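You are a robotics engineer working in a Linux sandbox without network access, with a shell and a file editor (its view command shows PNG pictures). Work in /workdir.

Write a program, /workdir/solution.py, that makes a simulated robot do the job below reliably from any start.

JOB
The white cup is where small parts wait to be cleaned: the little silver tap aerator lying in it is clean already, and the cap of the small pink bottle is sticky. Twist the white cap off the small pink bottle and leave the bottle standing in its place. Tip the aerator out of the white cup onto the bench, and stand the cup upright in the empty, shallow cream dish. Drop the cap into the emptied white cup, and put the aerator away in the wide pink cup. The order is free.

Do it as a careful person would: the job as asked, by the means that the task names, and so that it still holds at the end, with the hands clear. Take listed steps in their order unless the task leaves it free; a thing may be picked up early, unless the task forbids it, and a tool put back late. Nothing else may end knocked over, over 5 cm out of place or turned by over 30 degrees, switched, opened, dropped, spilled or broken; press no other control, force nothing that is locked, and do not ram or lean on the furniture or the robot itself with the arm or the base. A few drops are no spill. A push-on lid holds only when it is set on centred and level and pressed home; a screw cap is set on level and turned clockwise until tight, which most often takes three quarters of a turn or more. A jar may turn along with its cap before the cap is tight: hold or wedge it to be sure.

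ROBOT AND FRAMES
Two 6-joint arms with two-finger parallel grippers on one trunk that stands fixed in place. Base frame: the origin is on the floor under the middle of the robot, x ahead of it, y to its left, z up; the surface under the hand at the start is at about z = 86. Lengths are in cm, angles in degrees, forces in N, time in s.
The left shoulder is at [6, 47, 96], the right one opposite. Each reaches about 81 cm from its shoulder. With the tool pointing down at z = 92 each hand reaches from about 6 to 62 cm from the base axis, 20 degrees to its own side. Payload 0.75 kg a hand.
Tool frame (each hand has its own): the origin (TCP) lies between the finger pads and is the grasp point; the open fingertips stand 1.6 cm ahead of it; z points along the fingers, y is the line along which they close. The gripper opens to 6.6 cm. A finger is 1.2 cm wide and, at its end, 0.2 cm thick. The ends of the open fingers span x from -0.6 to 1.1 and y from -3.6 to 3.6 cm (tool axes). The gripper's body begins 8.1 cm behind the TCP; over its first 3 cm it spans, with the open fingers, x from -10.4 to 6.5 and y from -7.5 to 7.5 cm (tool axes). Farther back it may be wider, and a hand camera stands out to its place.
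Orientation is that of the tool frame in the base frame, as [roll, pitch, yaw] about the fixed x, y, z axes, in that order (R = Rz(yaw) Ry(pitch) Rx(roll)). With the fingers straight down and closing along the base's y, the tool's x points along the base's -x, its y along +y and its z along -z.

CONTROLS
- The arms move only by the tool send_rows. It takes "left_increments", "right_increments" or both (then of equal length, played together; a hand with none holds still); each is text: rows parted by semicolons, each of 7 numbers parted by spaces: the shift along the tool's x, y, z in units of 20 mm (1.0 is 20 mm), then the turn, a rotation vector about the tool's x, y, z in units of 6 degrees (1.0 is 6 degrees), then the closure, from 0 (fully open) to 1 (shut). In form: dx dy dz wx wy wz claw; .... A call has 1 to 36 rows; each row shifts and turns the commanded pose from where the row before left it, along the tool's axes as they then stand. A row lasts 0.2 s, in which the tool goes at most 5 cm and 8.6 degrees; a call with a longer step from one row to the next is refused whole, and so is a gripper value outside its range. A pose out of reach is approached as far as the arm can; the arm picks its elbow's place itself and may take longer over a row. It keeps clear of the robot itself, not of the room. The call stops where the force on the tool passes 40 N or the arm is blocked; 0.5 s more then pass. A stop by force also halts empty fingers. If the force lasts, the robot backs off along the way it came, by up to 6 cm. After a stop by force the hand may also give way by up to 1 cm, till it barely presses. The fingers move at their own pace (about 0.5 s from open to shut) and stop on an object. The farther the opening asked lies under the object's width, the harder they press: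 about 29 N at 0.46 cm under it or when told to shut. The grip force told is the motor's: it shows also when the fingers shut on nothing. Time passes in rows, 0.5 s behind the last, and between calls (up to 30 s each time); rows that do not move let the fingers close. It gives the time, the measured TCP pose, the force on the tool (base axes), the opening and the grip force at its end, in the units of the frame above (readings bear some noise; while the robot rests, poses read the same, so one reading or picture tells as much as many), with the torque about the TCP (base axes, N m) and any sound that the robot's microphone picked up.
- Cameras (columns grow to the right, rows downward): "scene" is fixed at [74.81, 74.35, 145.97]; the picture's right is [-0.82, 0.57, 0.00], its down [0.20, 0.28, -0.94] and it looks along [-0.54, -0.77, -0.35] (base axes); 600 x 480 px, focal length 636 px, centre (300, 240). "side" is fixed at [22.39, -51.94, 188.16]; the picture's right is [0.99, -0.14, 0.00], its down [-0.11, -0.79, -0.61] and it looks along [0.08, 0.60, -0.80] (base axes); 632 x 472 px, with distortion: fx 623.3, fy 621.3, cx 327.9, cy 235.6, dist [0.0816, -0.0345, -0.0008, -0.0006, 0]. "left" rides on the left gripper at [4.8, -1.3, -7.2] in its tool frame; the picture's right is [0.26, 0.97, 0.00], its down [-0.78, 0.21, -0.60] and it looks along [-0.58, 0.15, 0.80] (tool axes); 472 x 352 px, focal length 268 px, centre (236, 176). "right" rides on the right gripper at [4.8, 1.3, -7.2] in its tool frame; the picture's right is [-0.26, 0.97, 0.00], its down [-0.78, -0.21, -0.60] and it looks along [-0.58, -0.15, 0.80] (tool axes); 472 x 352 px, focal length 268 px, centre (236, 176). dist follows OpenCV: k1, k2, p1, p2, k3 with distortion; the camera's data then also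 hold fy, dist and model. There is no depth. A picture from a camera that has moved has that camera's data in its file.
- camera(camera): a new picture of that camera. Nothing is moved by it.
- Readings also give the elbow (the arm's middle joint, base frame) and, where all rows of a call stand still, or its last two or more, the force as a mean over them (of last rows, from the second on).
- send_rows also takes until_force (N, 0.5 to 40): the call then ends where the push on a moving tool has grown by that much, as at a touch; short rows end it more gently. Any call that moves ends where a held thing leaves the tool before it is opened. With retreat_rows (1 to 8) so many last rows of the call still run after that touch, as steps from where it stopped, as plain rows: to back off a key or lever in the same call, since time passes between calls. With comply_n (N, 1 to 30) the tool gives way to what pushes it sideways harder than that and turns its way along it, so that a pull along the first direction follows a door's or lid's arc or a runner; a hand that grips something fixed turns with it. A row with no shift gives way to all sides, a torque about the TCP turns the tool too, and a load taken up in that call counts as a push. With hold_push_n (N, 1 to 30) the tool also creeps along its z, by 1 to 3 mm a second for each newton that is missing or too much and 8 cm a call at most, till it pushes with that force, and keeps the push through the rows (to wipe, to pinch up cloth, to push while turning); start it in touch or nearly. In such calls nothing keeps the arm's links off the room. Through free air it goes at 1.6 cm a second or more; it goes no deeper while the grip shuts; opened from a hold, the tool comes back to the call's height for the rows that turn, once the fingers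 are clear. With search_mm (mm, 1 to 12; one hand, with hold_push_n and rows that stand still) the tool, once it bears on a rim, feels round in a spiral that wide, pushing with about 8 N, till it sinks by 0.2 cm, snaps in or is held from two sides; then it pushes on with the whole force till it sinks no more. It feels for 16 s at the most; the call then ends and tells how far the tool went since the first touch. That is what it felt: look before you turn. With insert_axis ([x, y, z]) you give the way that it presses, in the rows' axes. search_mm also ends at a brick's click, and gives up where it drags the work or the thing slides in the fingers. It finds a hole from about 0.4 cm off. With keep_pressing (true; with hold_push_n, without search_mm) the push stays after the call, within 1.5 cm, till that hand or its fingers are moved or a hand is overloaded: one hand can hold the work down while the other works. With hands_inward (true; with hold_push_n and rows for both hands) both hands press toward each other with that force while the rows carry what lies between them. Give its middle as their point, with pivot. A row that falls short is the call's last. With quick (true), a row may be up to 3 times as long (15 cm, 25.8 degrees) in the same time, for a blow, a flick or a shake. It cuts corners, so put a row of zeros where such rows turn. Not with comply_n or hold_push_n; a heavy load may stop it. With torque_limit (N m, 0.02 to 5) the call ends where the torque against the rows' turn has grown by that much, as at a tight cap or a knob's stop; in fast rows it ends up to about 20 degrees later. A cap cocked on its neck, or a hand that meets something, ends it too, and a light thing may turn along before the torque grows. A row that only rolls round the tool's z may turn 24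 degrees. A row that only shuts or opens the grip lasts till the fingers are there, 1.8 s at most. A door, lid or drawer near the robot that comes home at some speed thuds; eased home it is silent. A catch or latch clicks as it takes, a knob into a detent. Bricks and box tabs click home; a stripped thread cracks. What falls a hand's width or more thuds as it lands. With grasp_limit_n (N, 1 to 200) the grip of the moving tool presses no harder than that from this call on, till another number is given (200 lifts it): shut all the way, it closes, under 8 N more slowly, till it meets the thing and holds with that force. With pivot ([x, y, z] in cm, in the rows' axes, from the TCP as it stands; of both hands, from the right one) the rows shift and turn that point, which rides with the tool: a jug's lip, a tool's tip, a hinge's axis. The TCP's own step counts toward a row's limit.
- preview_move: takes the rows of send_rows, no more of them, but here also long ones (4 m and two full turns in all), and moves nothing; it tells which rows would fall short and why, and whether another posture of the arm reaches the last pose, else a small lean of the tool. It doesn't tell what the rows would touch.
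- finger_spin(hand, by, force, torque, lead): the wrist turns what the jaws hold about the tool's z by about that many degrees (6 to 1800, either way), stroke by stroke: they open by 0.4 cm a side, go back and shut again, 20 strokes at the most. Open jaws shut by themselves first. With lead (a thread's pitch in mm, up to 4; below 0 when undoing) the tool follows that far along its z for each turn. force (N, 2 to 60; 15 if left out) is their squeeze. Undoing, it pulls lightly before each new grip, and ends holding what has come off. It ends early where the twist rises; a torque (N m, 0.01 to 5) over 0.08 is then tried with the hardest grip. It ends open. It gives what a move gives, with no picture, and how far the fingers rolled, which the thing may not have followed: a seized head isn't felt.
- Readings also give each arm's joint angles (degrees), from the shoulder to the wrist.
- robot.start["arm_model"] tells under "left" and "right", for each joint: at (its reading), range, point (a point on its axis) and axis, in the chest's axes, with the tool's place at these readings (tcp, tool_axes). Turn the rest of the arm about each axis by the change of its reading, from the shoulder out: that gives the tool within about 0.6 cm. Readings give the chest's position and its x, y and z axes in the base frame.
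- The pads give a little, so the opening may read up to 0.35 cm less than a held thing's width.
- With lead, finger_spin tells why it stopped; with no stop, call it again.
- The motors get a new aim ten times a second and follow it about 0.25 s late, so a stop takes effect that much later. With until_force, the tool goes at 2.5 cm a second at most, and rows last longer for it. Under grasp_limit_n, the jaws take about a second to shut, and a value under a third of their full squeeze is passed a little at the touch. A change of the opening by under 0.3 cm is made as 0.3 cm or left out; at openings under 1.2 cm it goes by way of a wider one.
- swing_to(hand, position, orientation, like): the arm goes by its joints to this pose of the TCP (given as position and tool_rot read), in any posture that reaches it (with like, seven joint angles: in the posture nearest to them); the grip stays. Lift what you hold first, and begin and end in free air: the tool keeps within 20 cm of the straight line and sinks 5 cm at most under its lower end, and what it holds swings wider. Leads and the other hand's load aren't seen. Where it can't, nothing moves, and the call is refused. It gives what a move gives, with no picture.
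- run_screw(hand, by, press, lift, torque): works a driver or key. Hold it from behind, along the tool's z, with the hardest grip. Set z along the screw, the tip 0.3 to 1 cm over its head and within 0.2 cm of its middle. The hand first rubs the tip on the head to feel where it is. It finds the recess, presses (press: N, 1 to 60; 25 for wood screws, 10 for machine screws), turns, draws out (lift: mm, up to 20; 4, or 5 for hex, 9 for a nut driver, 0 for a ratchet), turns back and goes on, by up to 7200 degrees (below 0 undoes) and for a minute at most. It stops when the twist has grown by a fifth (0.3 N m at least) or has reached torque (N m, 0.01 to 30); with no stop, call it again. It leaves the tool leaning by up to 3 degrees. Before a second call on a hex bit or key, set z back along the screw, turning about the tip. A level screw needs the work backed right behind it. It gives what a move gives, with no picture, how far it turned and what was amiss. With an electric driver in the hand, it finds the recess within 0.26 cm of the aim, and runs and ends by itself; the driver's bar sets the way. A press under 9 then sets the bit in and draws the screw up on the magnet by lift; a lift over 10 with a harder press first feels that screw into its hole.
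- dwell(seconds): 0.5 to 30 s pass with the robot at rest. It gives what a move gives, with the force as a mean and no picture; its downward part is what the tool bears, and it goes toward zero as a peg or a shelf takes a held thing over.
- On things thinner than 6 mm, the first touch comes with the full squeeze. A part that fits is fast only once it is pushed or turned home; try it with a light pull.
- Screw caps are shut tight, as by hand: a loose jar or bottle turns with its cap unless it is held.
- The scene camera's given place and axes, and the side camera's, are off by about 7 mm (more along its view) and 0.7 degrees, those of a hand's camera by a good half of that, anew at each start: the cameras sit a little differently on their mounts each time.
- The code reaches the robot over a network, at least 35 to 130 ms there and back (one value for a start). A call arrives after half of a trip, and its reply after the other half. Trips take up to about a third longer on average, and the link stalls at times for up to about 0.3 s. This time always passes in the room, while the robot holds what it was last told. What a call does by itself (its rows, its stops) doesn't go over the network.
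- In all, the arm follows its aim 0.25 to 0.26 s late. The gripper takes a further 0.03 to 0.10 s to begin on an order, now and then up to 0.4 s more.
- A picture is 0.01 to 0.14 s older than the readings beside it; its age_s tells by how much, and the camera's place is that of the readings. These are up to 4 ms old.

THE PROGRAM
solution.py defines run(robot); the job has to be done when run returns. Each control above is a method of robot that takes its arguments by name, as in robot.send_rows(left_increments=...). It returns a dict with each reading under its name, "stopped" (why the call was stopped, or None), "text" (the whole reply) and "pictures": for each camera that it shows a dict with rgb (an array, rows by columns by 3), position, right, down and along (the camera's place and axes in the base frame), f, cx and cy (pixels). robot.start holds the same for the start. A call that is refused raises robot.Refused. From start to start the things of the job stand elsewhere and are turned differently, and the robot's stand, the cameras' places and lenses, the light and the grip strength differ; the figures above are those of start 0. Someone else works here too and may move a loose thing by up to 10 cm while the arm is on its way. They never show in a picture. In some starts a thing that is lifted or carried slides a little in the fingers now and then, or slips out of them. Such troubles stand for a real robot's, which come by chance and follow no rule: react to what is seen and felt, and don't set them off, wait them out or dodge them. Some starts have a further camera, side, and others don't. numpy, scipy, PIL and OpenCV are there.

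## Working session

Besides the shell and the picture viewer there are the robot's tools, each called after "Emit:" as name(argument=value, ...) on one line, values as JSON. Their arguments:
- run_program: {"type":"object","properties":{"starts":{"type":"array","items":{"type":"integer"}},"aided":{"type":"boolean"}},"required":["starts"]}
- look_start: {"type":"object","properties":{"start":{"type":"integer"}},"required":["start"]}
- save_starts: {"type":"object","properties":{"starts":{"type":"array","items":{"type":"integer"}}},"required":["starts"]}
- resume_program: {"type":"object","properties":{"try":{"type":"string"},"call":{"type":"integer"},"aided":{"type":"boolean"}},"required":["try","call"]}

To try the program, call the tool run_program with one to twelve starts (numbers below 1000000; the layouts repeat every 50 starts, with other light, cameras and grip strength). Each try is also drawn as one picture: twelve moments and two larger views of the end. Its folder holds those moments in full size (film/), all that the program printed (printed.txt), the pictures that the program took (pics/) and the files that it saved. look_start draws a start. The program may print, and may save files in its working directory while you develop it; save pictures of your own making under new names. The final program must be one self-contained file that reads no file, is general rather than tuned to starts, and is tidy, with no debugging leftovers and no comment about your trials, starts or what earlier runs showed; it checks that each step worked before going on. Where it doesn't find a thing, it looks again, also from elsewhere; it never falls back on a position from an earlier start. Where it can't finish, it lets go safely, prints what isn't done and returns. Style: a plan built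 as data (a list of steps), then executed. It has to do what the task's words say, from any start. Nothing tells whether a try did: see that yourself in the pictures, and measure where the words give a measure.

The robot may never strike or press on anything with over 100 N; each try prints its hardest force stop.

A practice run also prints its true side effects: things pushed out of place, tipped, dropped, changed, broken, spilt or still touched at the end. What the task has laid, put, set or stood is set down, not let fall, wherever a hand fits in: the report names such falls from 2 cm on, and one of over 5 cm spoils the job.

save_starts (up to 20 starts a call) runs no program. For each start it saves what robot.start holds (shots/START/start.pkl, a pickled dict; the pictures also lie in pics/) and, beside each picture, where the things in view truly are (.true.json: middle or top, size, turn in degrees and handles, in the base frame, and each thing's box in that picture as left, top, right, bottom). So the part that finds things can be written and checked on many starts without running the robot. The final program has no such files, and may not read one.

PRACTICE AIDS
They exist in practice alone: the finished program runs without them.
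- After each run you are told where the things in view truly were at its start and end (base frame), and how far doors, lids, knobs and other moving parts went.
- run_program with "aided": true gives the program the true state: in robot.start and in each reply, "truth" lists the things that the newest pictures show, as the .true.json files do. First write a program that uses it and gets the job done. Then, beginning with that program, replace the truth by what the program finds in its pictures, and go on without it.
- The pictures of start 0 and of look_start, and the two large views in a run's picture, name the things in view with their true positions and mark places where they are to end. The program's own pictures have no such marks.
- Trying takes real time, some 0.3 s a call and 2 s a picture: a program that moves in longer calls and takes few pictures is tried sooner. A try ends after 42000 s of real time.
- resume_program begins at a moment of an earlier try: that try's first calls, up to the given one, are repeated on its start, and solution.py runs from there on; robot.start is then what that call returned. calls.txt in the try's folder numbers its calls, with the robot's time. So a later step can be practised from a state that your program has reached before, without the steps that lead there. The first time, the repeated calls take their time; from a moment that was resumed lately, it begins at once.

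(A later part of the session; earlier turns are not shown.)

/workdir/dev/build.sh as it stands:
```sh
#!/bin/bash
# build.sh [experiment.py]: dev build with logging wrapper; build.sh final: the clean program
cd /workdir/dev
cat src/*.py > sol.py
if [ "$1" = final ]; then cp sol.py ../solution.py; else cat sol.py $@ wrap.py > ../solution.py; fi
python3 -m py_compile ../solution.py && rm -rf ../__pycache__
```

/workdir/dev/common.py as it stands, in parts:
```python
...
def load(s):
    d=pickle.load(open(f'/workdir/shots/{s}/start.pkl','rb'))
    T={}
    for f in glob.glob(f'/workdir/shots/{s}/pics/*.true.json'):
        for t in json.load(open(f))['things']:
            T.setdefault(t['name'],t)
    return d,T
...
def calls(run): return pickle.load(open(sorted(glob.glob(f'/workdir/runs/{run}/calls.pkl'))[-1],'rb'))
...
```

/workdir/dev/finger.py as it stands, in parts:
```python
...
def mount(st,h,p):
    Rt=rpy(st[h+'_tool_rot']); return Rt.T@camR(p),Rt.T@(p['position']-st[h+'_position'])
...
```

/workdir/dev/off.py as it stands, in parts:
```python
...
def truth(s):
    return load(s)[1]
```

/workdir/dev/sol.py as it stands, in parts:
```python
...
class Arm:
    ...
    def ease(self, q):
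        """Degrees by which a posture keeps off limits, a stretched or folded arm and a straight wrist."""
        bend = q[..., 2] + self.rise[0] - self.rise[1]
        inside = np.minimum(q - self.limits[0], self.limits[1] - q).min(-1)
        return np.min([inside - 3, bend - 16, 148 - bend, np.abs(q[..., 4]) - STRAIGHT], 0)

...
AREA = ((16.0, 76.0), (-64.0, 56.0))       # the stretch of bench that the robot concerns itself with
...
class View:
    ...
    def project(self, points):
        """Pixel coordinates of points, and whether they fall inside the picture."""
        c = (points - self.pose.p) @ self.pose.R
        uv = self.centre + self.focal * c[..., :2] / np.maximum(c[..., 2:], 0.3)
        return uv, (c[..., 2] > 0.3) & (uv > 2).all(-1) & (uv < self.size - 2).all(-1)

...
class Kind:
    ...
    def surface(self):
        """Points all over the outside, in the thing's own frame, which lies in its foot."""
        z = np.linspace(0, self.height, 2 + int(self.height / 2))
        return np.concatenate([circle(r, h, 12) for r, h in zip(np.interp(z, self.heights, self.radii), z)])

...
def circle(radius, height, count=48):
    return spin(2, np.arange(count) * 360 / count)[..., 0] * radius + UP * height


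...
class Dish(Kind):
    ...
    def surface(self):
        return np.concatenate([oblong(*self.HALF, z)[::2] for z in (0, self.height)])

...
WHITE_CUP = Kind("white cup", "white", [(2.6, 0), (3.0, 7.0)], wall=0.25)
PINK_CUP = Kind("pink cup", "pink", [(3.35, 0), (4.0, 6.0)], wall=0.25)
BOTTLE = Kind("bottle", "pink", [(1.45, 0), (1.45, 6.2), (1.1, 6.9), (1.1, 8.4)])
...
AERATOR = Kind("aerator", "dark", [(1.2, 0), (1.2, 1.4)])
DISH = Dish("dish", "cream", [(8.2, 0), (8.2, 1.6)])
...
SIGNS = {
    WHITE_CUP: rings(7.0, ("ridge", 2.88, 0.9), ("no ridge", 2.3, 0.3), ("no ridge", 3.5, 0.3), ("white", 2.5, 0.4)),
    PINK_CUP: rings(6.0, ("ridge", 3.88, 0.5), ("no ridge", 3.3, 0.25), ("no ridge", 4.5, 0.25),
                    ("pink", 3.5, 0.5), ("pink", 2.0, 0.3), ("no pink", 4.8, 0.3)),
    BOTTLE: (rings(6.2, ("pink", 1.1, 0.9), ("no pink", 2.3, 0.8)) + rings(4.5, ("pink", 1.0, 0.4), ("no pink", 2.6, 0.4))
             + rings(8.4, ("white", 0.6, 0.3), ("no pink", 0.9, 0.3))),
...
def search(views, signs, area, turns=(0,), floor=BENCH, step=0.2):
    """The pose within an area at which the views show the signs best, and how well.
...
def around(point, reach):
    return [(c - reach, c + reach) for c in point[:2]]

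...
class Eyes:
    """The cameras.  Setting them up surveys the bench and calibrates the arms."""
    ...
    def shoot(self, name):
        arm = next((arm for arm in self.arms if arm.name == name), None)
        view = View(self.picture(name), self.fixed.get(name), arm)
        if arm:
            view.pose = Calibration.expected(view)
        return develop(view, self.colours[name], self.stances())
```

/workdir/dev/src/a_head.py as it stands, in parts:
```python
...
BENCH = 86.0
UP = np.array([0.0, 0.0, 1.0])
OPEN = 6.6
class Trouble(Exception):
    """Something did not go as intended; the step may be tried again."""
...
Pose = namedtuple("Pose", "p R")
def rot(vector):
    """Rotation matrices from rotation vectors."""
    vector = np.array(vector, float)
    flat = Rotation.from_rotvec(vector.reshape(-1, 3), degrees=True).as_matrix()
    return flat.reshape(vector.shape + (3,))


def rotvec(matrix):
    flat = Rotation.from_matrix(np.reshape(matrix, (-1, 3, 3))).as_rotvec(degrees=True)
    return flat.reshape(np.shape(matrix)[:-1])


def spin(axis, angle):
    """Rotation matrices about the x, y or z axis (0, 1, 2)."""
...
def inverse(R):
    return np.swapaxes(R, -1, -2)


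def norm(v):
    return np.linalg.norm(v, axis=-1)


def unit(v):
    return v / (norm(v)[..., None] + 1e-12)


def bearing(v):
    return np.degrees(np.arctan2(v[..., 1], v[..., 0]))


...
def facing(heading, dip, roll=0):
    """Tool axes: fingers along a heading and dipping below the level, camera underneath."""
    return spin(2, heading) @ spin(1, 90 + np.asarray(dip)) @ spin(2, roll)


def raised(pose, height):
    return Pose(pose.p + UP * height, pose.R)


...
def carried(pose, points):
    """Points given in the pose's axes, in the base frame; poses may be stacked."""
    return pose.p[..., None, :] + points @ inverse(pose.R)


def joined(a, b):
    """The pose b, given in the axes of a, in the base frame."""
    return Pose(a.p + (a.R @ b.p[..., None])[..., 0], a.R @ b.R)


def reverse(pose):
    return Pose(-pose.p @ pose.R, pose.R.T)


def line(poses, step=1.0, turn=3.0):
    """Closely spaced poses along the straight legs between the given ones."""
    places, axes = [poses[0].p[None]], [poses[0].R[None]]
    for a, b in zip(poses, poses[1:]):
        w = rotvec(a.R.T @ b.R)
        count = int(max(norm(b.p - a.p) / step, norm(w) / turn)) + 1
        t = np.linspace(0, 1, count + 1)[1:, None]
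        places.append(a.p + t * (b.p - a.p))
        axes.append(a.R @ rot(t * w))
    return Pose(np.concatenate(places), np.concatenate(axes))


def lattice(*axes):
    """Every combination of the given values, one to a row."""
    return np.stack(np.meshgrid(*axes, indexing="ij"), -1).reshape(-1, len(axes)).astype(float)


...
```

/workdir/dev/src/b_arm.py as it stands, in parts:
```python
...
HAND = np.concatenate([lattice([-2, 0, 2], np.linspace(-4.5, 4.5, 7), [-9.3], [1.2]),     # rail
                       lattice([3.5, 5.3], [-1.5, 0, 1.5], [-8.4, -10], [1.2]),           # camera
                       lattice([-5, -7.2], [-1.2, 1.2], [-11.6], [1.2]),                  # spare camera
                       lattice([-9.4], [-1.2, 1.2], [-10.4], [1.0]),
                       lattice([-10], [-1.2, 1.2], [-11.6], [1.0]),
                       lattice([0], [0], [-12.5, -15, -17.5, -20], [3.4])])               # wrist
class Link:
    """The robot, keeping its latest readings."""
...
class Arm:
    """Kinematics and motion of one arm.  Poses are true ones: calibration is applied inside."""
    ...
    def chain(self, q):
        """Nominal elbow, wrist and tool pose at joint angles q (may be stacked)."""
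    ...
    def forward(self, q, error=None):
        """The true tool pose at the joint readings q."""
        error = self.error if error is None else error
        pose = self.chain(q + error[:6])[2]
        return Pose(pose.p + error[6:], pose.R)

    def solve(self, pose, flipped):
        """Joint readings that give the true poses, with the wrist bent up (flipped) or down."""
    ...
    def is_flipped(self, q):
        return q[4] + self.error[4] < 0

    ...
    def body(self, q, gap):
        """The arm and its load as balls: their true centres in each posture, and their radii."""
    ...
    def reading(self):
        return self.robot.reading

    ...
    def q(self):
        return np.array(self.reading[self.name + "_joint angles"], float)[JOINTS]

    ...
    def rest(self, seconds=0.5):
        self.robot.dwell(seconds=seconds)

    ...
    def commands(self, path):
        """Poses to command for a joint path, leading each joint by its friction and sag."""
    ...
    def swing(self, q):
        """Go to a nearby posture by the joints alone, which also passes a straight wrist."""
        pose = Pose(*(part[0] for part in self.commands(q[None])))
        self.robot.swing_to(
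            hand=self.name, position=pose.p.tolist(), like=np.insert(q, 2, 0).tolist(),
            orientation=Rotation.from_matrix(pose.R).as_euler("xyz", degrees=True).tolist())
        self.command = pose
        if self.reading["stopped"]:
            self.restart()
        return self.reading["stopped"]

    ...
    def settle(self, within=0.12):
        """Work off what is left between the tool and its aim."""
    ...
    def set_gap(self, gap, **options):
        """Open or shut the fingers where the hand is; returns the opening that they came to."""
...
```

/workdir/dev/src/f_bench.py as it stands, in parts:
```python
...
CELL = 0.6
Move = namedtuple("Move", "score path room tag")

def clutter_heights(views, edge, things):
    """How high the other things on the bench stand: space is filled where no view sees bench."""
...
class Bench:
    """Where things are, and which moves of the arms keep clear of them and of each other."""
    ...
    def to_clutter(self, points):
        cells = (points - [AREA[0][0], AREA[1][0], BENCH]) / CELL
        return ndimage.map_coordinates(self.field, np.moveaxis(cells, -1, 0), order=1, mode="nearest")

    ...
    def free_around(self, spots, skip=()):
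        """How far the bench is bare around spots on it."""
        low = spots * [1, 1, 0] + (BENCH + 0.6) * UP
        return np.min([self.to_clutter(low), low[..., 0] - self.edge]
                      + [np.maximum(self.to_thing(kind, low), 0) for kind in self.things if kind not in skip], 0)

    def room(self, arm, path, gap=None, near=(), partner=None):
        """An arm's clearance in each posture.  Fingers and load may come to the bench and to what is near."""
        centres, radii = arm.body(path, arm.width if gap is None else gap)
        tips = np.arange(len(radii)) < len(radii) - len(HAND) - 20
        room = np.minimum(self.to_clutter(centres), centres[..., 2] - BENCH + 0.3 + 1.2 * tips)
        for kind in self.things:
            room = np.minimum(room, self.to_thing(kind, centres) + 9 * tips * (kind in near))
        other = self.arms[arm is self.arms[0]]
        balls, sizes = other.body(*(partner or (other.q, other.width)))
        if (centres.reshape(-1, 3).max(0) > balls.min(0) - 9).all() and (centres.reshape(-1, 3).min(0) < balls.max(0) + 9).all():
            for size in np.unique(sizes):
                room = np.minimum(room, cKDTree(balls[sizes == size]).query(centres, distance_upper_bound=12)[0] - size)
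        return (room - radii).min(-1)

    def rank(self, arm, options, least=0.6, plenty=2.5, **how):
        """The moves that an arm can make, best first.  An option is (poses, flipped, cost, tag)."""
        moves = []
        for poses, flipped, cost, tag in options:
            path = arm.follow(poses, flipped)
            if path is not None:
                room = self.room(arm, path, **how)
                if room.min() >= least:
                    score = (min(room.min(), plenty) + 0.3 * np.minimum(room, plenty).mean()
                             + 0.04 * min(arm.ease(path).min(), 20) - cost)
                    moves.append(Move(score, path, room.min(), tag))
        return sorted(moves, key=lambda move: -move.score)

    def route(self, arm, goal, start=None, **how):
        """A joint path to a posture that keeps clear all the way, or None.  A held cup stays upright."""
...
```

```bash
cd /workdir/dev; python3 - <<'EOF'
s=open('src/f_bench.py').read()
s=s.replace('''Move = namedtuple("Move", "score path room tag")''','''Move = namedtuple("Move", "score poses path room")''')
i=s.index("        other = self.arms[arm is"); j=s.index("    def rank(")
s=s[:i]+'''        return (np.minimum(room, self.to_partner(arm, centres, partner)) - radii).min(-1)

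    def to_partner(self, arm, points, path=None):
        """How far points are from the other arm, as it stands or anywhere along a path of its."""
        other = self.other(arm)
        centres, radii = other.body(other.q if path is None else path, other.width)
        return np.min([cKDTree(centres[..., radii == radius, :].reshape(-1, 3))
                       .query(points, distance_upper_bound=12)[0] - radius for radius in np.unique(radii)], 0)

    def other(self, arm):
        return self.arms[arm is self.arms[0]]

'''+s[j:]
s=s.replace("An option is (poses, flipped, cost, tag).","An option is (poses, flipped, cost).").replace("for poses, flipped, cost, tag in options","for poses, flipped, cost in options").replace("Move(score, path, room.min(), tag)","Move(score, poses, path, room.min())")
open('src/f_bench.py','w').write(s)
s=open('src/a_head.py').read()
s=s.replace('''def line(poses''','''def pick(poses, index):
    return Pose(poses.p[index], poses.R[index])


def line(poses''')
open('src/a_head.py','w').write(s)
s=open('src/b_arm.py').read()
s=s.replace("pose = Pose(*(part[0] for part in self.commands(q[None])))","pose = pick(self.commands(q[None]), 0)")
open('src/b_arm.py','w').write(s)
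EOF
cat > src/h_job.py <<'EOF'
# ----------------------------------------------------------------------------- the work

PAD = np.array([0.3, 0.0, 0.3])        # where the fingers take a thing from the side, in the tool frame
TIP = np.array([0.4, 0.0, 1.6])        # the middle between the fingertips
FLOOR = 0.4                            # the thickness of the cups' and the dish's floors
HEADINGS = range(-180, 180, 10)


def holding(point, R, part):
    """The tool pose with the given axes that has a part of the tool at a point."""
    return Pose(point - R @ part, R)


class Job:
    def __init__(self, robot):
        self.robot = Link(robot)
        self.arms = [Arm(self.robot, name) for name in ("left", "right")]

    def survey(self):
        self.eyes = Eyes(self.robot, self.arms)
        things = {}
        for kind in (WHITE_CUP, PINK_CUP, BOTTLE, DISH):
            things[kind], score = search(self.eyes.survey, SIGNS[kind], AREA, range(0, 180, 4) if kind is DISH else [0])
            print(kind.name, things[kind].p, score)
        self.bench = Bench(self.arms, clutter_heights(self.eyes.survey, self.eyes.edge, things), self.eyes.edge, things)

    def go(self, arm, q, **how):
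        path = self.bench.route(arm, q, **how)
        if path is None:
            raise Trouble(f"the {arm.name} hand has no clear way")
        arm.run(path, 12 if arm.held else 18)

    def first(self, arm, moves, what, **how):
        """The best of some moves that the arm has a clear way to, and that way."""
        for move in moves[:15]:
            way = self.bench.route(arm, move.path[0], **how)
            if way is not None:
                return move, way
        raise Trouble(f"the {arm.name} hand has no room to {what}")

    def watch(self, arm, point, partner=None, distances=(26, 34, 42), besides=()):
        """Put a hand where its camera sees a point, clear of the other arm's coming path."""
        sight = unit(arm.mount.R @ np.array([0, -0.4, 1]))

        def options():
            for heading, dip, far in itertools.product(HEADINGS[::2], (55, 70, 85, 100), distances):
                pose = holding(point, facing(heading, dip), arm.mount.p + far * sight)
                back = -pose.R @ sight
                ray = point + np.arange(6, far, 2)[:, None] * back
                free = min(self.bench.to_clutter(ray).min(),
                           self.bench.to_partner(arm, ray, None if partner is None else partner[-1]).min())
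                alike = max([back @ unit(eye - point) for eye in besides], default=0)
                if free > 1 and alike < 0.85:
                    yield pick(pose, None), False, far / 20 + 2 * (1 - back[2]) - min(free, 5) / 4

        moves = self.bench.rank(arm, options(), least=3, plenty=5, partner=partner)
        arm.run(self.first(arm, moves, "look")[1], 18)

    def shots(self, point):
        """New pictures from the cameras that have a point in view."""
        self.arms[0].rest()
        views = []
        for name, lens in self.eyes.lenses.items():
            pose = joined(lens.arm.pose, lens.arm.mount) if lens.arm else lens.pose
            there = joined(lens.pose, joined(reverse(pose), Pose(point, pose.R))).p
            if lens.project(there)[1] and unit(pose.p - point)[2] > 0.25:
                views.append(self.eyes.shoot(name))
        return views

    def find(self, kind):
        last = self.bench.things[kind]
        views = self.shots(last.p + kind.height * UP)
        pose, score = search(views, SIGNS[kind], around(last.p, 12), range(0, 180, 4) if kind is DISH else [0], last.p[2])
        if kind is not DISH:
            pose, score = search(views, SIGNS[kind], around(pose.p, 0.4), [0], last.p[2], 0.04)
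        print('find', kind.name, len(views), pose.p, pose.p - last.p, score)
        self.bench.things[kind] = pose
        return pose

    def approach(self, arm, kind, options, what, watched=True, **how):
        """Take a hand to the start of its best move at a thing, seeing that the thing is still there."""
        for _ in range(4):
            planned = self.bench.things[kind]
            move, way = self.first(arm, self.bench.rank(arm, options(planned), **how), what)
            print(what, move.path[-1], 'heading', bearing(move.poses.R[-1][:, 2]), 'room', move.room)
            if watched:
                self.watch(self.bench.other(arm), planned.p + kind.height * UP, np.concatenate([way[::2], move.path[::-1]]))
            arm.run(way, 12 if arm.held else 18)
            print(' arrived', arm.pose.p - arm.forward(arm.aim).p)
            arm.settle()
            print(' settled', arm.pose.p - arm.forward(arm.aim).p, arm.trim)
            shift = self.find(kind).p - planned.p
            if norm(shift) < 0.7:
                return arm.solve(Pose(move.poses.p + shift, move.poses.R), arm.is_flipped(arm.aim))
        raise Trouble(f"the {kind.name} keeps moving")

    def lift(self, arm, height, speed=6):
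        pose = arm.forward(arm.aim)
        arm.run(arm.solve(line([pose, raised(pose, height)]), arm.is_flipped(arm.aim)), speed)

    def take_cup(self, arm):
        def options(cup):
            for heading, (dip, height, cost) in itertools.product(HEADINGS, [(22, 4.3, 0), (28, 4.2, 0.7), (35, 4.0, 2)]):
                grip = holding(cup.p + height * UP, facing(heading, dip), PAD)
                yield line([Pose(grip.p + spin(2, heading) @ [-5.5, 0, 1.2], grip.R), grip]), True, cost

        path = self.approach(arm, WHITE_CUP, options, "take the white cup", near=[WHITE_CUP])
        arm.run(path, 4)
        print(' at cup', arm.pose.p - arm.forward(arm.aim).p)
        arm.settle()
        print(' settled', arm.pose.p - arm.forward(arm.aim).p)
        self.eyes.shoot(arm.name)
        print('gap', arm.set_gap(0, grasp_limit_n=14), arm.reading['right_grasp_force'])
        arm.held, arm.grip = WHITE_CUP, joined(reverse(arm.pose), self.bench.things.pop(WHITE_CUP))
        self.lift(arm, 2)

    def tipping(self, arm, dip, sense):
        """Poses that roll a held cup over with its lip low, heading along x and ending above the origin."""
        level = np.degrees(np.arcsin(-arm.grip.R[2, 2]))
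        rolls = np.linspace(0, 165, 34)
        R = facing(0, np.interp(rolls, [0, 60], [level, dip]), sense * rolls)
        balls = np.concatenate([HAND, np.pad(carried(arm.grip, WHITE_CUP.surface()), ((0, 0), (0, 1)))])
        height = 0.9 - ((balls[:, :3] @ inverse(R))[..., 2] - balls[:, 3]).min(-1)
        height = np.maximum(height, np.interp(rolls, [0, 70, 110], [height[0] + 1.5, height[0] + 1.5, 0]))
        rim = carried(arm.grip, circle(WHITE_CUP.radius, WHITE_CUP.height)) @ R[-4].T
        return Pose(height[:, None] * UP - rim[rim[:, 2].argmin()] * [1, 1, 0], R)

    def tip(self, arm, dip):
        spots = lattice(np.arange(20, 56, 3), np.arange(-44, 30, 3), [BENCH])
        free = self.bench.free_around(spots)
        from_here = norm(spots - arm.pose.p)
        worth = np.minimum(free, 9) / 2 - from_here / 25
        order = [k for k in np.argsort(-worth) if free[k] > 3.5][:30]
        tips = [self.tipping(arm, dip, sense) for sense in (1, -1)]

        def options():
            for k, heading, poses in itertools.product(order, HEADINGS[::2], tips):
                poses = joined(Pose(spots[k], spin(2, heading)), poses)
                out = unit((poses.R[-4] @ arm.grip.R)[:, 2] * [1, 1, 0])
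                run_out = self.bench.free_around(spots[k] + np.arange(3, 16, 3)[:, None] * out)
                yield poses, True, -worth[k] - np.minimum(run_out, 6).mean() / 2

        move, way = self.first(arm, self.bench.rank(arm, options()), "tip the cup")
        print('tip', move.poses.p[-1], bearing(move.poses.R[-1][:, 2]), move.path[[0, -1]], move.room)
        lip = move.poses.p[-1] * [1, 1, 0] + BENCH * UP
        other = self.bench.other(arm)
        self.watch(other, lip, np.concatenate([way[::2], move.path[::2], move.path[-1:]]))
        arm.run(way, 10)
        arm.run(move.path[:21], 6)
        for k in (24, 27, 30, 34):
            arm.run(move.path[k - (4 if k == 34 else 3):k], 3)
            print(' tilt', np.degrees(np.arccos((arm.pose.R @ arm.grip.R)[2, 2])), arm.pose.p - arm.forward(arm.aim).p, arm.width, arm.reading.get('sound'))
            self.eyes.shoot(other.name)
        self.lift(arm, 3, 3)
        self.eyes.shoot(other.name)
        back = arm.solve(raised(pick(move.poses, slice(None, None, -1)), 3), True)
        arm.run(back, 8)
        self.eyes.shoot(other.name)
        return lip

    def stand_in_dish(self, arm):
        def options(dish):
            for heading in HEADINGS:
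                cup = Pose(dish.p + FLOOR * UP, spin(2, heading - bearing(arm.grip.R[2])))
                place = joined(cup, reverse(arm.grip))
                yield line([raised(place, 3.5), place]), True, 0

        path = self.approach(arm, DISH, options, "stand the cup in the dish", near=[DISH])
        arm.run(path, 2.5)
        print(' at dish', arm.pose.p - arm.forward(arm.aim).p)
        self.bench.things[WHITE_CUP] = Pose(joined(arm.pose, arm.grip).p * [1, 1, 0] + (BENCH + FLOOR) * UP, np.eye(3))
        arm.set_gap(OPEN)
        arm.held = None
        pose = arm.forward(arm.aim)
        back = Pose(pose.p + spin(2, bearing(pose.R[:, 2])) @ [-4.5, 0, 2], pose.R)
        arm.run(arm.solve(line([pose, back]), True), 4)
        self.find(WHITE_CUP)

EOF
cat > e6.py <<'EOF'

def run(robot):
    job = Job(robot); job.survey(); L, R = job.arms
    print([a.error for a in job.arms], job.eyes.edge, list(job.eyes.fixed))
    job.take_cup(R)
    lip = job.tip(R, 27)
    job.go(L, L.home)
    job.stand_in_dish(R)
    job.go(L, L.home)
    job.watch(R, lip, distances=(20, 26))
    v = job.eyes.shoot('right')
    print(search([v], SIGNS[AERATOR], around(lip, 10)))
    job.watch(R, lip, distances=(20, 26), besides=[v.pose.p])
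    v = job.eyes.shoot('right')
    print(search([v], SIGNS[AERATOR], around(lip, 10)))
EOF
cat > wrap.py <<'EOF'


# ---- development wrapper
import pickle as _pk, sys as _sys, time as _time, traceback as _tb
np.set_printoptions(precision=2, suppress=True, linewidth=200)
_REPLAY = globals().get('_REPLAY')
class _Proxy:
    def __init__(s, robot):
        s._r = robot; s.start = robot.start; s.Refused = robot.Refused; s.calls = []; s.old = []
        if _REPLAY:
            s.start, old = _pk.load(open('/workdir/runs/%s/calls.pkl' % _REPLAY[0], 'rb')); s.old = old[:_REPLAY[1]]
    def __getattr__(s, name):
        f = getattr(s._r, name)
        def call(**kw):
            k = len(s.calls)
            if k < len(s.old):
                assert s.old[k][0] == name, ('replay diverged', k, s.old[k][0], name)
                r = s.old[k][2]
            else:
                try: r = f(**kw)
                except s.Refused as e: r = {'refused': str(e)}
            s.calls.append((name, kw, dict(r)))
            if 'refused' in r: raise s.Refused(r['refused'])
            return r
        return call
class _Tee:
    def __init__(s, proxy): s.f = open('out.txt', 'w'); s.p = proxy; s.new = True
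    def write(s, t):
        if s.new and t.strip(): s.f.write('[%d] ' % len(s.p.calls))
        s.f.write(t); s.f.flush(); s.new = t.endswith('\n')
    def flush(s): pass
_inner = run
def run(robot):
    p = _Proxy(robot); old = _sys.stdout; _sys.stdout = _Tee(p); t0 = _time.time()
    try:
        _inner(p)
    except Exception:
        print(_tb.format_exc())
    finally:
        print('real', round(_time.time()-t0), 'cpu', round(_time.process_time()))
        _sys.stdout = old
        _pk.dump((p.start, p.calls), open('calls.pkl', 'wb'))
        old.write(''.join(l[:160] for l in open('out.txt').readlines()[-3:]))
EOF
cat > fake.py <<'EOF'
"""kinematic stand-in: plans on the known layouts without the simulator"""
from off import *
import time
class FakeRobot:
    class Refused(Exception): pass
    def __init__(s,start):
        s.start=start; s.r=dict(start); s.r.pop('pictures'); s.arms={}; s.n=0; s.rows=0
    def set(s,name,q):
        a=s.arms[name]; p=a.chain(q)[2]; s.r=dict(s.r)
        s.r[name+'_joint angles']=np.insert(q,2,0); s.r[name+'_position']=p.p; s.r[name+'_tool_rot']=Rotation.from_matrix(p.R).as_euler('xyz',degrees=True); s.r['stopped']=None
        return s.r
    def dwell(s,**k): s.r['stopped']=None; return s.r
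    def swing_to(s,hand,**k): return s.set(hand,s.arms[hand].aim)
    def send_rows(s,**k):
        s.n+=1
        for n,a in s.arms.items():
            if n+'_increments' in k:
                s.rows+=k[n+'_increments'].count(';')+1
                s.set(n,a.aim); s.r[n+'_finger_gap']=max(a.gap,s.blocked(a))
        return s.r
    def blocked(s,a): return 0
def heights():
    if not os.path.exists('heights.pkl'):
        start,arms,cal=pickle.load(open('/tmp/cal3.pkl','rb'))
        views=[cal.views[2+13*a+k] for a in (0,1) for k in [0,2,3,4,7,8,9,11]]
        for v in views: v.cues['foreign']=cv2.dilate(v.cues['foreign'],np.ones((5,5)))
        T=truth(3); pickle.dump(clutter_heights(views,26,things_of(T)),open('heights.pkl','wb'))
    return pickle.load(open('heights.pkl','rb'))
NAMES={WHITE_CUP:'rinsing cup',PINK_CUP:'mixing cup',BOTTLE:'mini rose water bottle',DISH:'trinket dish'}
def things_of(T): return {k:Pose(np.array(T[n]['centre'][:2]+[86.]),spin(2,T[n]['yaw'] if k is DISH else 0)) for k,n in NAMES.items()}
def make(s,things=None):
    start,T=load(s); fr=FakeRobot(start); job=Job(fr); fr.arms={a.name:a for a in job.arms}
    for a in job.arms:
        sg=np.sign(a.shoulder[1]); R=np.array([[.26*sg,.97,0],[-.78,.21*sg,-.6],[-.58,.15*sg,.8]]).T
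        a.mount=Pose(np.array([4.8,-1.3*sg,-7.2]),rot(rotvec(R)))
    things=things or things_of(T); b=things_of(T)[BOTTLE].p
    H=ndimage.shift(heights(),((b[0]-40)/CELL,(b[1]+5)/CELL),order=0,mode='nearest')
    job.bench=Bench(job.arms,H,b[0]-14,things)
    return job,fr
EOF
cat > t10.py <<'EOF'
from fake import *
for s in map(int,sys.argv[1:]):
    job,fr=make(s); L,R=job.arms; t=time.time()
    job.find=lambda kind:job.bench.things[kind]
    job.eyes=types.SimpleNamespace(shoot=lambda n:None)
    fr.blocked=lambda a:5.7
    print('---',s)
    try:
        job.take_cup(R); job.tip(R,27); job.go(L,L.home); job.stand_in_dish(R)
    except Trouble as e: print('TROUBLE',e)
    print('time',round(time.time()-t),fr.n,fr.rows)
EOF
python3 t10.py 0 3 10 19 | grep -v '^ '
```

```text
--- 0
take the white cup [ 37.71  13.9  134.39 -78.32 -56.95  33.74] heading 100.0 room 2.023158089884509
gap 5.7 0.1
tip [ 31.95 -10.77  91.55] 119.99999999999999 [[  29.82   25.35  106.45 -106.88  -75.68   50.31]
stand the cup in the dish [ 56.04  37.75  87.96  95.69 -58.37 -60.64] heading -10.00000000000001 room 1.90000000000002
TROUBLE the left hand has no room to look
time 3 16 163
--- 3
take the white cup [ 77.6    9.84 141.68 107.31 -74.29 -29.41] heading -19.999999999999996 room 2.023158089884495
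gap 5.7 0.1
tip [ 38.03 -19.77  91.55] 100.0 [[  14.35   19.57  116.77 -102.66  -71.36   46.59]
stand the cup in the dish [ 51.32  33.76  95.69  90.46 -54.43 -56.38] heading -10.000000000000004 room 1.9000000000000057
time 3 21 258
--- 10
take the white cup [ 61.13  24.52 114.57 105.62 -74.27 -42.88] heading -29.999999999999996 room 2.023158089884495
gap 5.7 0.1
tip [ 41.27 -22.87  91.55] 100.0 [[   8.7    23.07  110.6  -107.12  -75.91   48.22]
stand the cup in the dish [ 14.68  39.69  84.21 -85.45 -41.41  63.2 ] heading 59.99999999999999 room 1.2537680625915528
TROUBLE the left hand has no room to look
time 3 16 195
--- 19
take the white cup [ 89.77  10.42 140.6  109.25 -75.43 -29.55] heading -10.000000000000002 room 2.023158089884495
gap 5.7 0.0
tip [ 38.22 -22.93  91.55] 0.0 [[ 60.31   8.01 136.08  79.3  -55.06 -38.44]
stand the cup in the dish [ 33.95  23.51 115.24 -47.03 -33.8   31.36] heading 59.99999999999999 room 1.9000000000000057
time 3 21 231
```

```bash
cd /workdir/dev; python3 - <<'EOF'
s=open('src/h_job.py').read()
s=s.replace("distances=(26, 34, 42), besides","distances=(26, 34, 42, 50, 58), besides")
s=s.replace('''            for heading, dip, far in itertools.product(HEADINGS[::2], (55, 70, 85, 100), distances):
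                pose = holding(point, facing(heading, dip), arm.mount.p + far * sight)
                back = -pose.R @ sight
''','''            for heading, (dip, roll), far in itertools.product(HEADINGS, LEANS, distances):
                pose = holding(point, facing(heading, dip, roll), arm.mount.p + far * sight)
                if arm.ease(arm.solve(pose, False)) < 0:
                    continue
                back = -pose.R @ sight
''').replace('''HEADINGS = range(-180, 180, 10)
''','''HEADINGS = range(-180, 180, 10)
LEANS = [(50, 0), (62, 0), (75, 0), (88, 0), (100, 0), (25, 160), (25, -160), (45, 160), (45, -160)]
''').replace("self.bench.to_partner(arm, ray, None if partner is None else partner[-1]).min())","tree.query(ray)[0].min() - 1.5)")
s=s.replace('''        def options():
            for heading, (dip, roll), far''','''        other = self.bench.other(arm)
        tree = cKDTree(other.body(other.q if partner is None else partner[-1], other.width)[0])

        def options():
            for heading, (dip, roll), far''')
s=s.replace('''        arm.run(self.first(arm, moves, "look")[1], 18)''','''        move, way = self.first(arm, moves, "look")
        print(' watch', arm.name, move.path[0], move.poses.p[0], move.room)
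        arm.run(way, 18)''')
open('src/h_job.py','w').write(s)
EOF
python3 t10.py 0 1 2 3 4 5 6 7 8 9 10 11 12 13 14 15 16 17 18 19 | grep  'TROUBLE\|---\|room\|time' | sed 's/\(\.[0-9][0-9]\)[0-9]*/\1/g; s/\[.*\]//' | tr '\n' ' ' | sed 's/---/\n/g'
```

```text
 0 take the white cup  heading 100.0 room 2.02 TROUBLE the left hand has no room to look time 3 6 57 
 1 take the white cup  heading -40.0 room 2.02 stand the cup in the dish  heading -10.00 room 1.90 TROUBLE the left hand has no room to look time 3 16 227 
 2 take the white cup  heading 29.99 room 2.02 stand the cup in the dish  heading 10.00 room 1.90 TROUBLE the left hand has no room to look time 3 16 183 
 3 take the white cup  heading -19.99 room 2.02 TROUBLE the left hand has no room to look time 3 6 59 
 4 take the white cup  heading 110.0 room 2.02 stand the cup in the dish  heading 40.00 room 1.89 TROUBLE the left hand has no room to look time 3 16 184 
 5 take the white cup  heading 100.0 room 2.02 TROUBLE the left hand has no room to look time 3 6 64 
 6 take the white cup  heading 70.0 room 2.02 TROUBLE the left hand has no room to look time 3 6 60 
 7 take the white cup  heading 40.0 room 2.02 TROUBLE the left hand has no room to look time 2 6 48 
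 8 take the white cup  heading -29.99 room 2.02 TROUBLE the left hand has no room to look time 3 6 66 
 9 take the white cup  heading 0.0 room 2.02 TROUBLE the left hand has no room to look time 3 6 60 
 10 take the white cup  heading -29.99 room 2.02 stand the cup in the dish  heading 59.99 room 1.25 TROUBLE the left hand has no room to look time 3 16 230 
 11 take the white cup  heading 0.0 room 2.02 stand the cup in the dish  heading -9.99 room 1.90 TROUBLE the left hand has no room to look time 3 16 207 
 12 take the white cup  heading -29.99 room 2.02 TROUBLE the left hand has no room to look time 3 6 68 
 13 take the white cup  heading -29.99 room 2.02 stand the cup in the dish  heading -20.00 room 1.37 TROUBLE the left hand has no room to look time 3 16 233 
 14 take the white cup  heading 0.0 room 2.02 TROUBLE the left hand has no room to look time 3 6 61 
 15 take the white cup  heading 90.0 room 2.02 stand the cup in the dish  heading 9.99 room 1.89 TROUBLE the left hand has no room to look time 3 16 190 
 16 take the white cup  heading -29.99 room 2.02 stand the cup in the dish  heading 10.00 room 1.90 TROUBLE the left hand has no room to look time 2 16 231 
 17 take the white cup  heading 19.99 room 2.02 stand the cup in the dish  heading -10.00 room 1.89 TROUBLE the left hand has no room to look time 3 16 203 
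 18 take the white cup  heading -19.99 room 2.02 TROUBLE the left hand has no room to look time 3 6 66 
 19 take the white cup  heading -10.00 room 2.02 TROUBLE the left hand has no room to look time 3 6 60 
```

```bash
cd /workdir/dev; python3 - <<'EOF'
s=open('src/h_job.py').read()
i=s.index("    def watch("); j=s.index("    def shots(")
s=s[:i]+'''    def watch(self, arm, point, radius=3.0, partner=None, distances=(26, 34, 42, 50, 58), besides=()):
        """Put a hand where its camera sees what is around a point, clear of the other arm's coming path."""
        sight = unit(arm.mount.R @ np.array([0, -0.4, 1]))
        targets = point + circle(radius, 0.5, 8)

        def options():
            for heading, (dip, roll), far in itertools.product(HEADINGS, LEANS, distances):
                pose = holding(point, facing(heading, dip, roll), arm.mount.p + far * sight)
                back = -pose.R @ sight
                if arm.ease(arm.solve(pose, False)) > 0 and all(back @ unit(eye - point) < 0.85 for eye in besides):
                    rays = np.linspace(targets, point + far * back, 30)[1:]
                    open_ = np.minimum(self.bench.to_clutter(rays),
                                       self.bench.to_partner(arm, rays, partner and partner[-1]))
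                    seen = (open_.min(0) > 0.5).mean()
                    if seen > 0.3:
                        yield pick(pose, None), False, far / 20 + 2 * (1 - back[2]) - 4 * seen

        moves = self.bench.rank(arm, options(), least=3, plenty=5, partner=partner and np.array(partner))
        move, way = self.first(arm, moves, "look")
        print(' watch', arm.name, move.path[0], move.poses.p[0], move.room)
        arm.run(way, 18)

'''+s[j:]
s=s.replace("self.watch(self.bench.other(arm), planned.p + kind.height * UP, np.concatenate([way[::2], move.path[::-1]]))","self.watch(self.bench.other(arm), planned.p + kind.height * UP, 0.8 * kind.radius, [*way[::2], *move.path[::-1]])")
s=s.replace("self.watch(other, lip, np.concatenate([way[::2], move.path[::2], move.path[-1:]]))","self.watch(other, lip, 5, [*way[::2], *move.path[::2], move.path[-1]])")
open('src/h_job.py','w').write(s)
EOF
python3 t10.py 0 1 2 3 4 5 6 7 8 9 10 11 12 13 14 15 16 17 18 19 | grep  'TROUBLE\|---\|room\|time' | sed 's/\(\.[0-9][0-9]\)[0-9]*/\1/g; s/\[.*\]//; s/take the white cup//; s/stand the cup in the dish//' | tr '\n' ' ' | sed 's/---/\n/g'
```

```text
 0   heading 100.0 room 2.02   heading -10.00 room 1.90 time 4 21 246 
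 1   heading -40.0 room 2.02   heading -10.00 room 1.90 time 4 21 300 
 2   heading 29.99 room 2.02   heading 10.00 room 1.90 time 4 22 266 
 3   heading -19.99 room 2.02   heading -10.00 room 1.90 time 5 23 321 
 4   heading 110.0 room 2.02   heading 40.00 room 1.89 time 5 21 249 
 5   heading 100.0 room 2.02   heading 10.00 room 1.90 time 4 21 250 
 6   heading 70.0 room 2.02   heading 40.00 room 1.70 time 4 22 234 
 7   heading 40.0 room 2.02   heading -10.00 room 1.89 time 4 21 214 
 8   heading -29.99 room 2.02   heading 10.00 room 1.90 time 4 23 340 
 9   heading 0.0 room 2.02   heading 0.0 room 1.89 time 4 21 294 
 10   heading -29.99 room 2.02   heading 59.99 room 1.25 time 4 23 336 
 11   heading 0.0 room 2.02   heading -9.99 room 1.90 time 4 21 279 
 12   heading -29.99 room 2.02   heading -10.00 room 1.90 time 4 22 239 
 13   heading -29.99 room 2.02   heading -20.00 room 1.37 time 4 23 347 
 14   heading 0.0 room 2.02   heading 0.0 room 1.90 time 4 21 289 
 15   heading 90.0 room 2.02   heading 9.99 room 1.89 time 4 23 319 
 16   heading -29.99 room 2.02   heading 10.00 room 1.90 time 4 23 349 
 17   heading 19.99 room 2.02   heading -10.00 room 1.89 time 4 21 263 
 18   heading -19.99 room 2.02   heading 59.99 room 1.89 time 4 21 269 
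 19   heading -10.00 room 2.02   heading 59.99 room 1.90 time 4 22 246 
```

```bash
cd /workdir/dev; ./build.sh e6.py
```

```text
(no output)
```

Emit:
run_program(starts=[0,3,10], aided=true)

```text
start 0: the program ran to its end; ended at 198 s after 106 calls; force stops 0; side effects: none; picture: runs/007_start0/film.png
truly, at the start (base frame, cm): mini rose water bottle middle [35.0, 0.0, 90.0], turned -90.0 degrees; rinsing cup middle [25.5, -11.0, 89.5], turned -115.0 degrees; care bench front strip top [33.0, 12.0, 86.0], turned -90.0 degrees; trinket dish middle [50.9, -10.9, 86.8], turned 81.0 degrees; mini rose water bottle cap middle [35.0, 0.0, 93.7], turned -90.0 degrees; tap aerator middle [25.5, -11.0, 87.1], turned -115.0 degrees; mixing cup middle [33.1, 10.9, 89.0], turned 147.0 degrees; battery tester spring contact middle [30.1, -47.6, 89.0], slid to -0.0 (shut 0.0, open 0.3); battery tester test button middle [34.8, -53.0, 88.2], slid to -0.0 (shut 0.0, open 0.2); battery tester middle [33.2, -50.0, 87.8], turned -90.0 degrees; tablet crusher lever middle [53.0, -32.6, 94.8], turned to -70.0 degrees (shut -70.0, open 8.0); calcium tablet middle [51.0, -48.8, 86.7], turned -90.0 degrees; calcium tablet middle [51.0, -52.0, 86.7], turned -90.0 degrees; tablet dish middle [51.0, -52.0, 86.6], turned -90.0 degrees; calcium tablet middle [51.0, -55.2, 86.7], turned -90.0 degrees; saline pod middle [53.2, 46.3, 86.9], turned -3.0 degrees
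truly, at the end (base frame, cm): mini rose water bottle middle [35.0, 0.0, 90.0], turned -90.0 degrees; rinsing cup middle [51.0, -11.2, 89.9], turned 153.0 degrees; care bench front strip top [33.0, 12.0, 86.0], turned -90.0 degrees; trinket dish middle [50.9, -10.9, 86.8], turned 81.0 degrees; mini rose water bottle cap middle [35.0, 0.0, 93.7], turned -90.0 degrees; tap aerator middle [24.7, -18.7, 86.7], turned -52.0 degrees; mixing cup middle [33.1, 10.9, 89.0], turned 147.0 degrees; tooth mug middle [53.0, 3.0, 90.8], turned -90.0 degrees; rechargeable battery middle [51.0, -23.0, 86.7], turned -105.0 degrees; electric toothbrush button middle [51.3, 13.0, 96.0], slid to -0.0 (shut 0.0, open 0.2); electric toothbrush middle [53.0, 13.0, 96.9], turned -90.0 degrees; rechargeable battery middle [57.0, -23.0, 86.7], turned -80.0 degrees; tablet crusher lever middle [53.0, -32.6, 94.8], turned to -70.0 degrees (shut -70.0, open 8.0); tablet crusher middle [53.0, -36.0, 87.6], turned 0.0 degrees; cordless water flosser dial middle [66.3, -12.0, 88.0], turned to 0.0 degrees (shut 0.0, open 120.0); saline pod middle [53.2, 46.3, 86.9], turned -3.0 degrees
truly, parts that move: battery tester spring contact slides from 0 (shut) to 3 (open) mm: -0 at the start, -0 to -0 on the way, -0 at the end; battery tester test button slides from 0 (shut) to 2 (open) mm: -0 at the start, -0 to -0 on the way, -0 at the end; tablet crusher lever turns from -70 (shut) to 8 (open) degrees: -70 at the start, -70 to -70 on the way, -70 at the end; electric toothbrush button slides from 0 (shut) to 2 (open) mm: -0 at the start, -0 to -0 on the way, -0 at the end; roller heater lid turns from 0 (shut) to 105 (open) degrees: -0 at the start, -0 to -0 on the way, -0 at the end; roller heater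 switch turns from -7 (shut) to 7 (open) degrees: -7 at the start, -7 to -7 on the way, -7 at the end; cordless water flosser dial turns from 0 (shut) to 120 (open) degrees: 0 at the start, 0 to 0 on the way, 0 at the end; battery charger switch turns from -7 (shut) to 7 (open) degrees: -7 at the start, -7 to -7 on the way, -7 at the end
       [ 0.,  1.,  0.],
       [ 0.,  0.,  1.]])), np.float32(0.38722223))
[106] real 429 cpu 19

start 3: the program ran to its end; ended at 208 s after 114 calls; force stops 0; side effects: none; picture: runs/007_start3/film.png
truly, at the start (base frame, cm): mini rose water bottle middle [40.0, -5.0, 90.0], turned -90.0 degrees; rinsing cup middle [29.0, -28.7, 89.5], turned -129.0 degrees; care bench front strip top [38.0, 7.0, 86.0], turned -90.0 degrees; trinket dish middle [52.4, -15.3, 86.8], turned -70.0 degrees; mini rose water bottle cap middle [40.0, -5.0, 93.7], turned -90.0 degrees; tap aerator middle [29.0, -28.7, 87.1], turned -129.0 degrees; mixing cup middle [42.7, 15.1, 89.0], turned -179.0 degrees; battery tester spring contact middle [35.1, -52.6, 89.0], slid to -0.0 (shut 0.0, open 0.3); battery tester middle [38.2, -55.0, 87.8], turned -90.0 degrees; battery tester test button middle [39.8, -58.0, 88.2], slid to -0.0 (shut 0.0, open 0.2); tablet crusher lever middle [58.0, -37.6, 94.8], turned to -70.0 degrees (shut -70.0, open 8.0); calcium tablet middle [56.0, -53.8, 86.7], turned -90.0 degrees; saline pod middle [58.2, 48.5, 86.9], turned -4.0 degrees; saline pod middle [58.2, 44.9, 86.9], turned -1.0 degrees; calcium tablet middle [56.0, -57.0, 86.7], turned -90.0 degrees; saline pod middle [58.2, 41.3, 86.9], turned -3.0 degrees
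truly, at the end (base frame, cm): mini rose water bottle middle [40.0, -5.0, 90.0], turned -90.0 degrees; rinsing cup middle [52.5, -15.6, 89.9], turned 121.0 degrees; care bench front strip top [38.0, 7.0, 86.0], turned -90.0 degrees; trinket dish middle [52.4, -15.3, 86.8], turned -70.0 degrees; mini rose water bottle cap middle [40.0, -5.0, 93.7], turned -90.0 degrees; tap aerator middle [26.9, -41.7, 87.1], turned 53.0 degrees; mixing cup middle [42.7, 15.1, 89.0], turned -179.0 degrees; rechargeable battery middle [56.0, -28.0, 86.7], turned -105.0 degrees; tablet crusher lever middle [58.0, -37.6, 94.8], turned to -70.0 degrees (shut -70.0, open 8.0); rechargeable battery middle [62.0, -28.0, 86.7], turned -80.0 degrees; tablet crusher middle [58.0, -41.0, 87.6], turned 0.0 degrees; battery tester spring contact middle [35.1, -52.6, 89.0], slid to -0.0 (shut 0.0, open 0.3); tooth mug middle [58.0, -2.0, 90.8], turned -90.0 degrees; battery tester middle [38.2, -55.0, 87.8], turned -90.0 degrees; battery tester test button middle [39.8, -58.0, 88.2], slid to -0.0 (shut 0.0, open 0.2); cordless water flosser dial middle [71.3, -17.0, 88.0], turned to 0.0 degrees (shut 0.0, open 120.0)
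truly, parts that move: battery tester spring contact slides from 0 (shut) to 3 (open) mm: -0 at the start, -0 to -0 on the way, -0 at the end; battery tester test button slides from 0 (shut) to 2 (open) mm: -0 at the start, -0 to -0 on the way, -0 at the end; tablet crusher lever turns from -70 (shut) to 8 (open) degrees: -70 at the start, -70 to -70 on the way, -70 at the end; electric toothbrush button slides from 0 (shut) to 2 (open) mm: -0 at the start, -0 to -0 on the way, -0 at the end; roller heater switch turns from -7 (shut) to 7 (open) degrees: -7 at the start, -7 to -7 on the way, -7 at the end; roller heater lid turns from 0 (shut) to 105 (open) degrees: -0 at the start, -0 to -0 on the way, -0 at the end; cordless water flosser dial turns from 0 (shut) to 120 (open) degrees: 0 at the start, 0 to 0 on the way, 0 at the end; battery charger switch turns from -7 (shut) to 7 (open) degrees: -7 at the start, -7 to -7 on the way, -7 at the end
       [ 0.,  1.,  0.],
       [ 0.,  0.,  1.]])), np.float32(0.29303926))
[114] real 424 cpu 18

start 10: the program ran to its end; ended at 230 s after 118 calls; force stops 0; side effects: none; picture: runs/007_start10/film.png
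truly, at the start (base frame, cm): mini rose water bottle middle [40.0, -10.0, 90.0], turned -90.0 degrees; rinsing cup middle [40.3, -23.5, 89.5], turned 176.0 degrees; care bench front strip top [38.0, 2.0, 86.0], turned -90.0 degrees; trinket dish middle [62.4, -18.5, 86.8], turned 3.0 degrees; mini rose water bottle cap middle [40.0, -10.0, 93.7], turned -90.0 degrees; tap aerator middle [40.3, -23.5, 87.1], turned 176.0 degrees; mixing cup middle [37.7, 3.1, 89.0], turned -42.0 degrees; battery tester spring contact middle [35.1, -57.6, 89.0], slid to -0.0 (shut 0.0, open 0.3); battery tester middle [38.2, -60.0, 87.8], turned -90.0 degrees; battery tester test button middle [39.8, -63.0, 88.2], slid to -0.0 (shut 0.0, open 0.2); tablet crusher lever middle [58.0, -42.6, 94.8], turned to -70.0 degrees (shut -70.0, open 8.0); saline pod middle [58.2, 43.5, 86.9], turned -4.0 degrees; tablet crusher middle [58.0, -46.0, 87.6], turned 0.0 degrees; saline pod middle [58.2, 39.9, 86.9], turned -1.0 degrees; calcium tablet middle [56.0, -58.8, 86.7], turned -90.0 degrees; rechargeable battery middle [56.0, -33.0, 86.7], turned -105.0 degrees
truly, at the end (base frame, cm): mini rose water bottle middle [40.0, -10.0, 90.0], turned -90.0 degrees; rinsing cup middle [62.5, -18.2, 89.9], turned -104.0 degrees; care bench front strip top [38.0, 2.0, 86.0], turned -90.0 degrees; trinket dish middle [62.4, -18.5, 86.8], turned 3.0 degrees; mini rose water bottle cap middle [40.0, -10.0, 93.7], turned -90.0 degrees; tap aerator middle [36.5, -26.0, 86.7], turned -95.0 degrees; mixing cup middle [37.7, 3.1, 89.0], turned -42.0 degrees; tooth mug middle [58.0, -7.0, 90.8], turned -90.0 degrees; rechargeable battery middle [56.0, -33.0, 86.7], turned -105.0 degrees; batteries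 drawer middle [46.9, -24.8, 72.2], slid to 0.0 (shut 0.0, open 37.0); rechargeable battery middle [62.0, -33.0, 86.7], turned -80.0 degrees; electric toothbrush button middle [56.3, 3.0, 96.0], slid to -0.0 (shut 0.0, open 0.2); tablet crusher lever middle [58.0, -42.6, 94.8], turned to -70.0 degrees (shut -70.0, open 8.0); electric toothbrush middle [58.0, 3.0, 96.9], turned -90.0 degrees; cordless water flosser dial middle [71.3, -22.0, 88.0], turned to 0.0 degrees (shut 0.0, open 120.0); tablet crusher middle [58.0, -46.0, 87.6], turned 0.0 degrees
truly, parts that move: battery tester spring contact slides from 0 (shut) to 3 (open) mm: -0 at the start, -0 to -0 on the way, -0 at the end; battery tester test button slides from 0 (shut) to 2 (open) mm: -0 at the start, -0 to -0 on the way, -0 at the end; tablet crusher lever turns from -70 (shut) to 8 (open) degrees: -70 at the start, -70 to -70 on the way, -70 at the end; electric toothbrush button slides from 0 (shut) to 2 (open) mm: -0 at the start, -0 to -0 on the way, -0 at the end; roller heater switch turns from -7 (shut) to 7 (open) degrees: -7 at the start, -7 to -7 on the way, -7 at the end; cordless water flosser dial turns from 0 (shut) to 120 (open) degrees: 0 at the start, 0 to 0 on the way, 0 at the end; battery charger switch turns from -7 (shut) to 7 (open) degrees: -7 at the start, -7 to -7 on the way, -7 at the end; batteries drawer slides from 0 (shut) to 370 (open) mm: 0 at the start, 0 to 0 on the way, 0 at the end
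       [ 0.,  1.,  0.],
       [ 0.,  0.,  1.]])), np.float32(0.5827124))
[118] real 486 cpu 18
```

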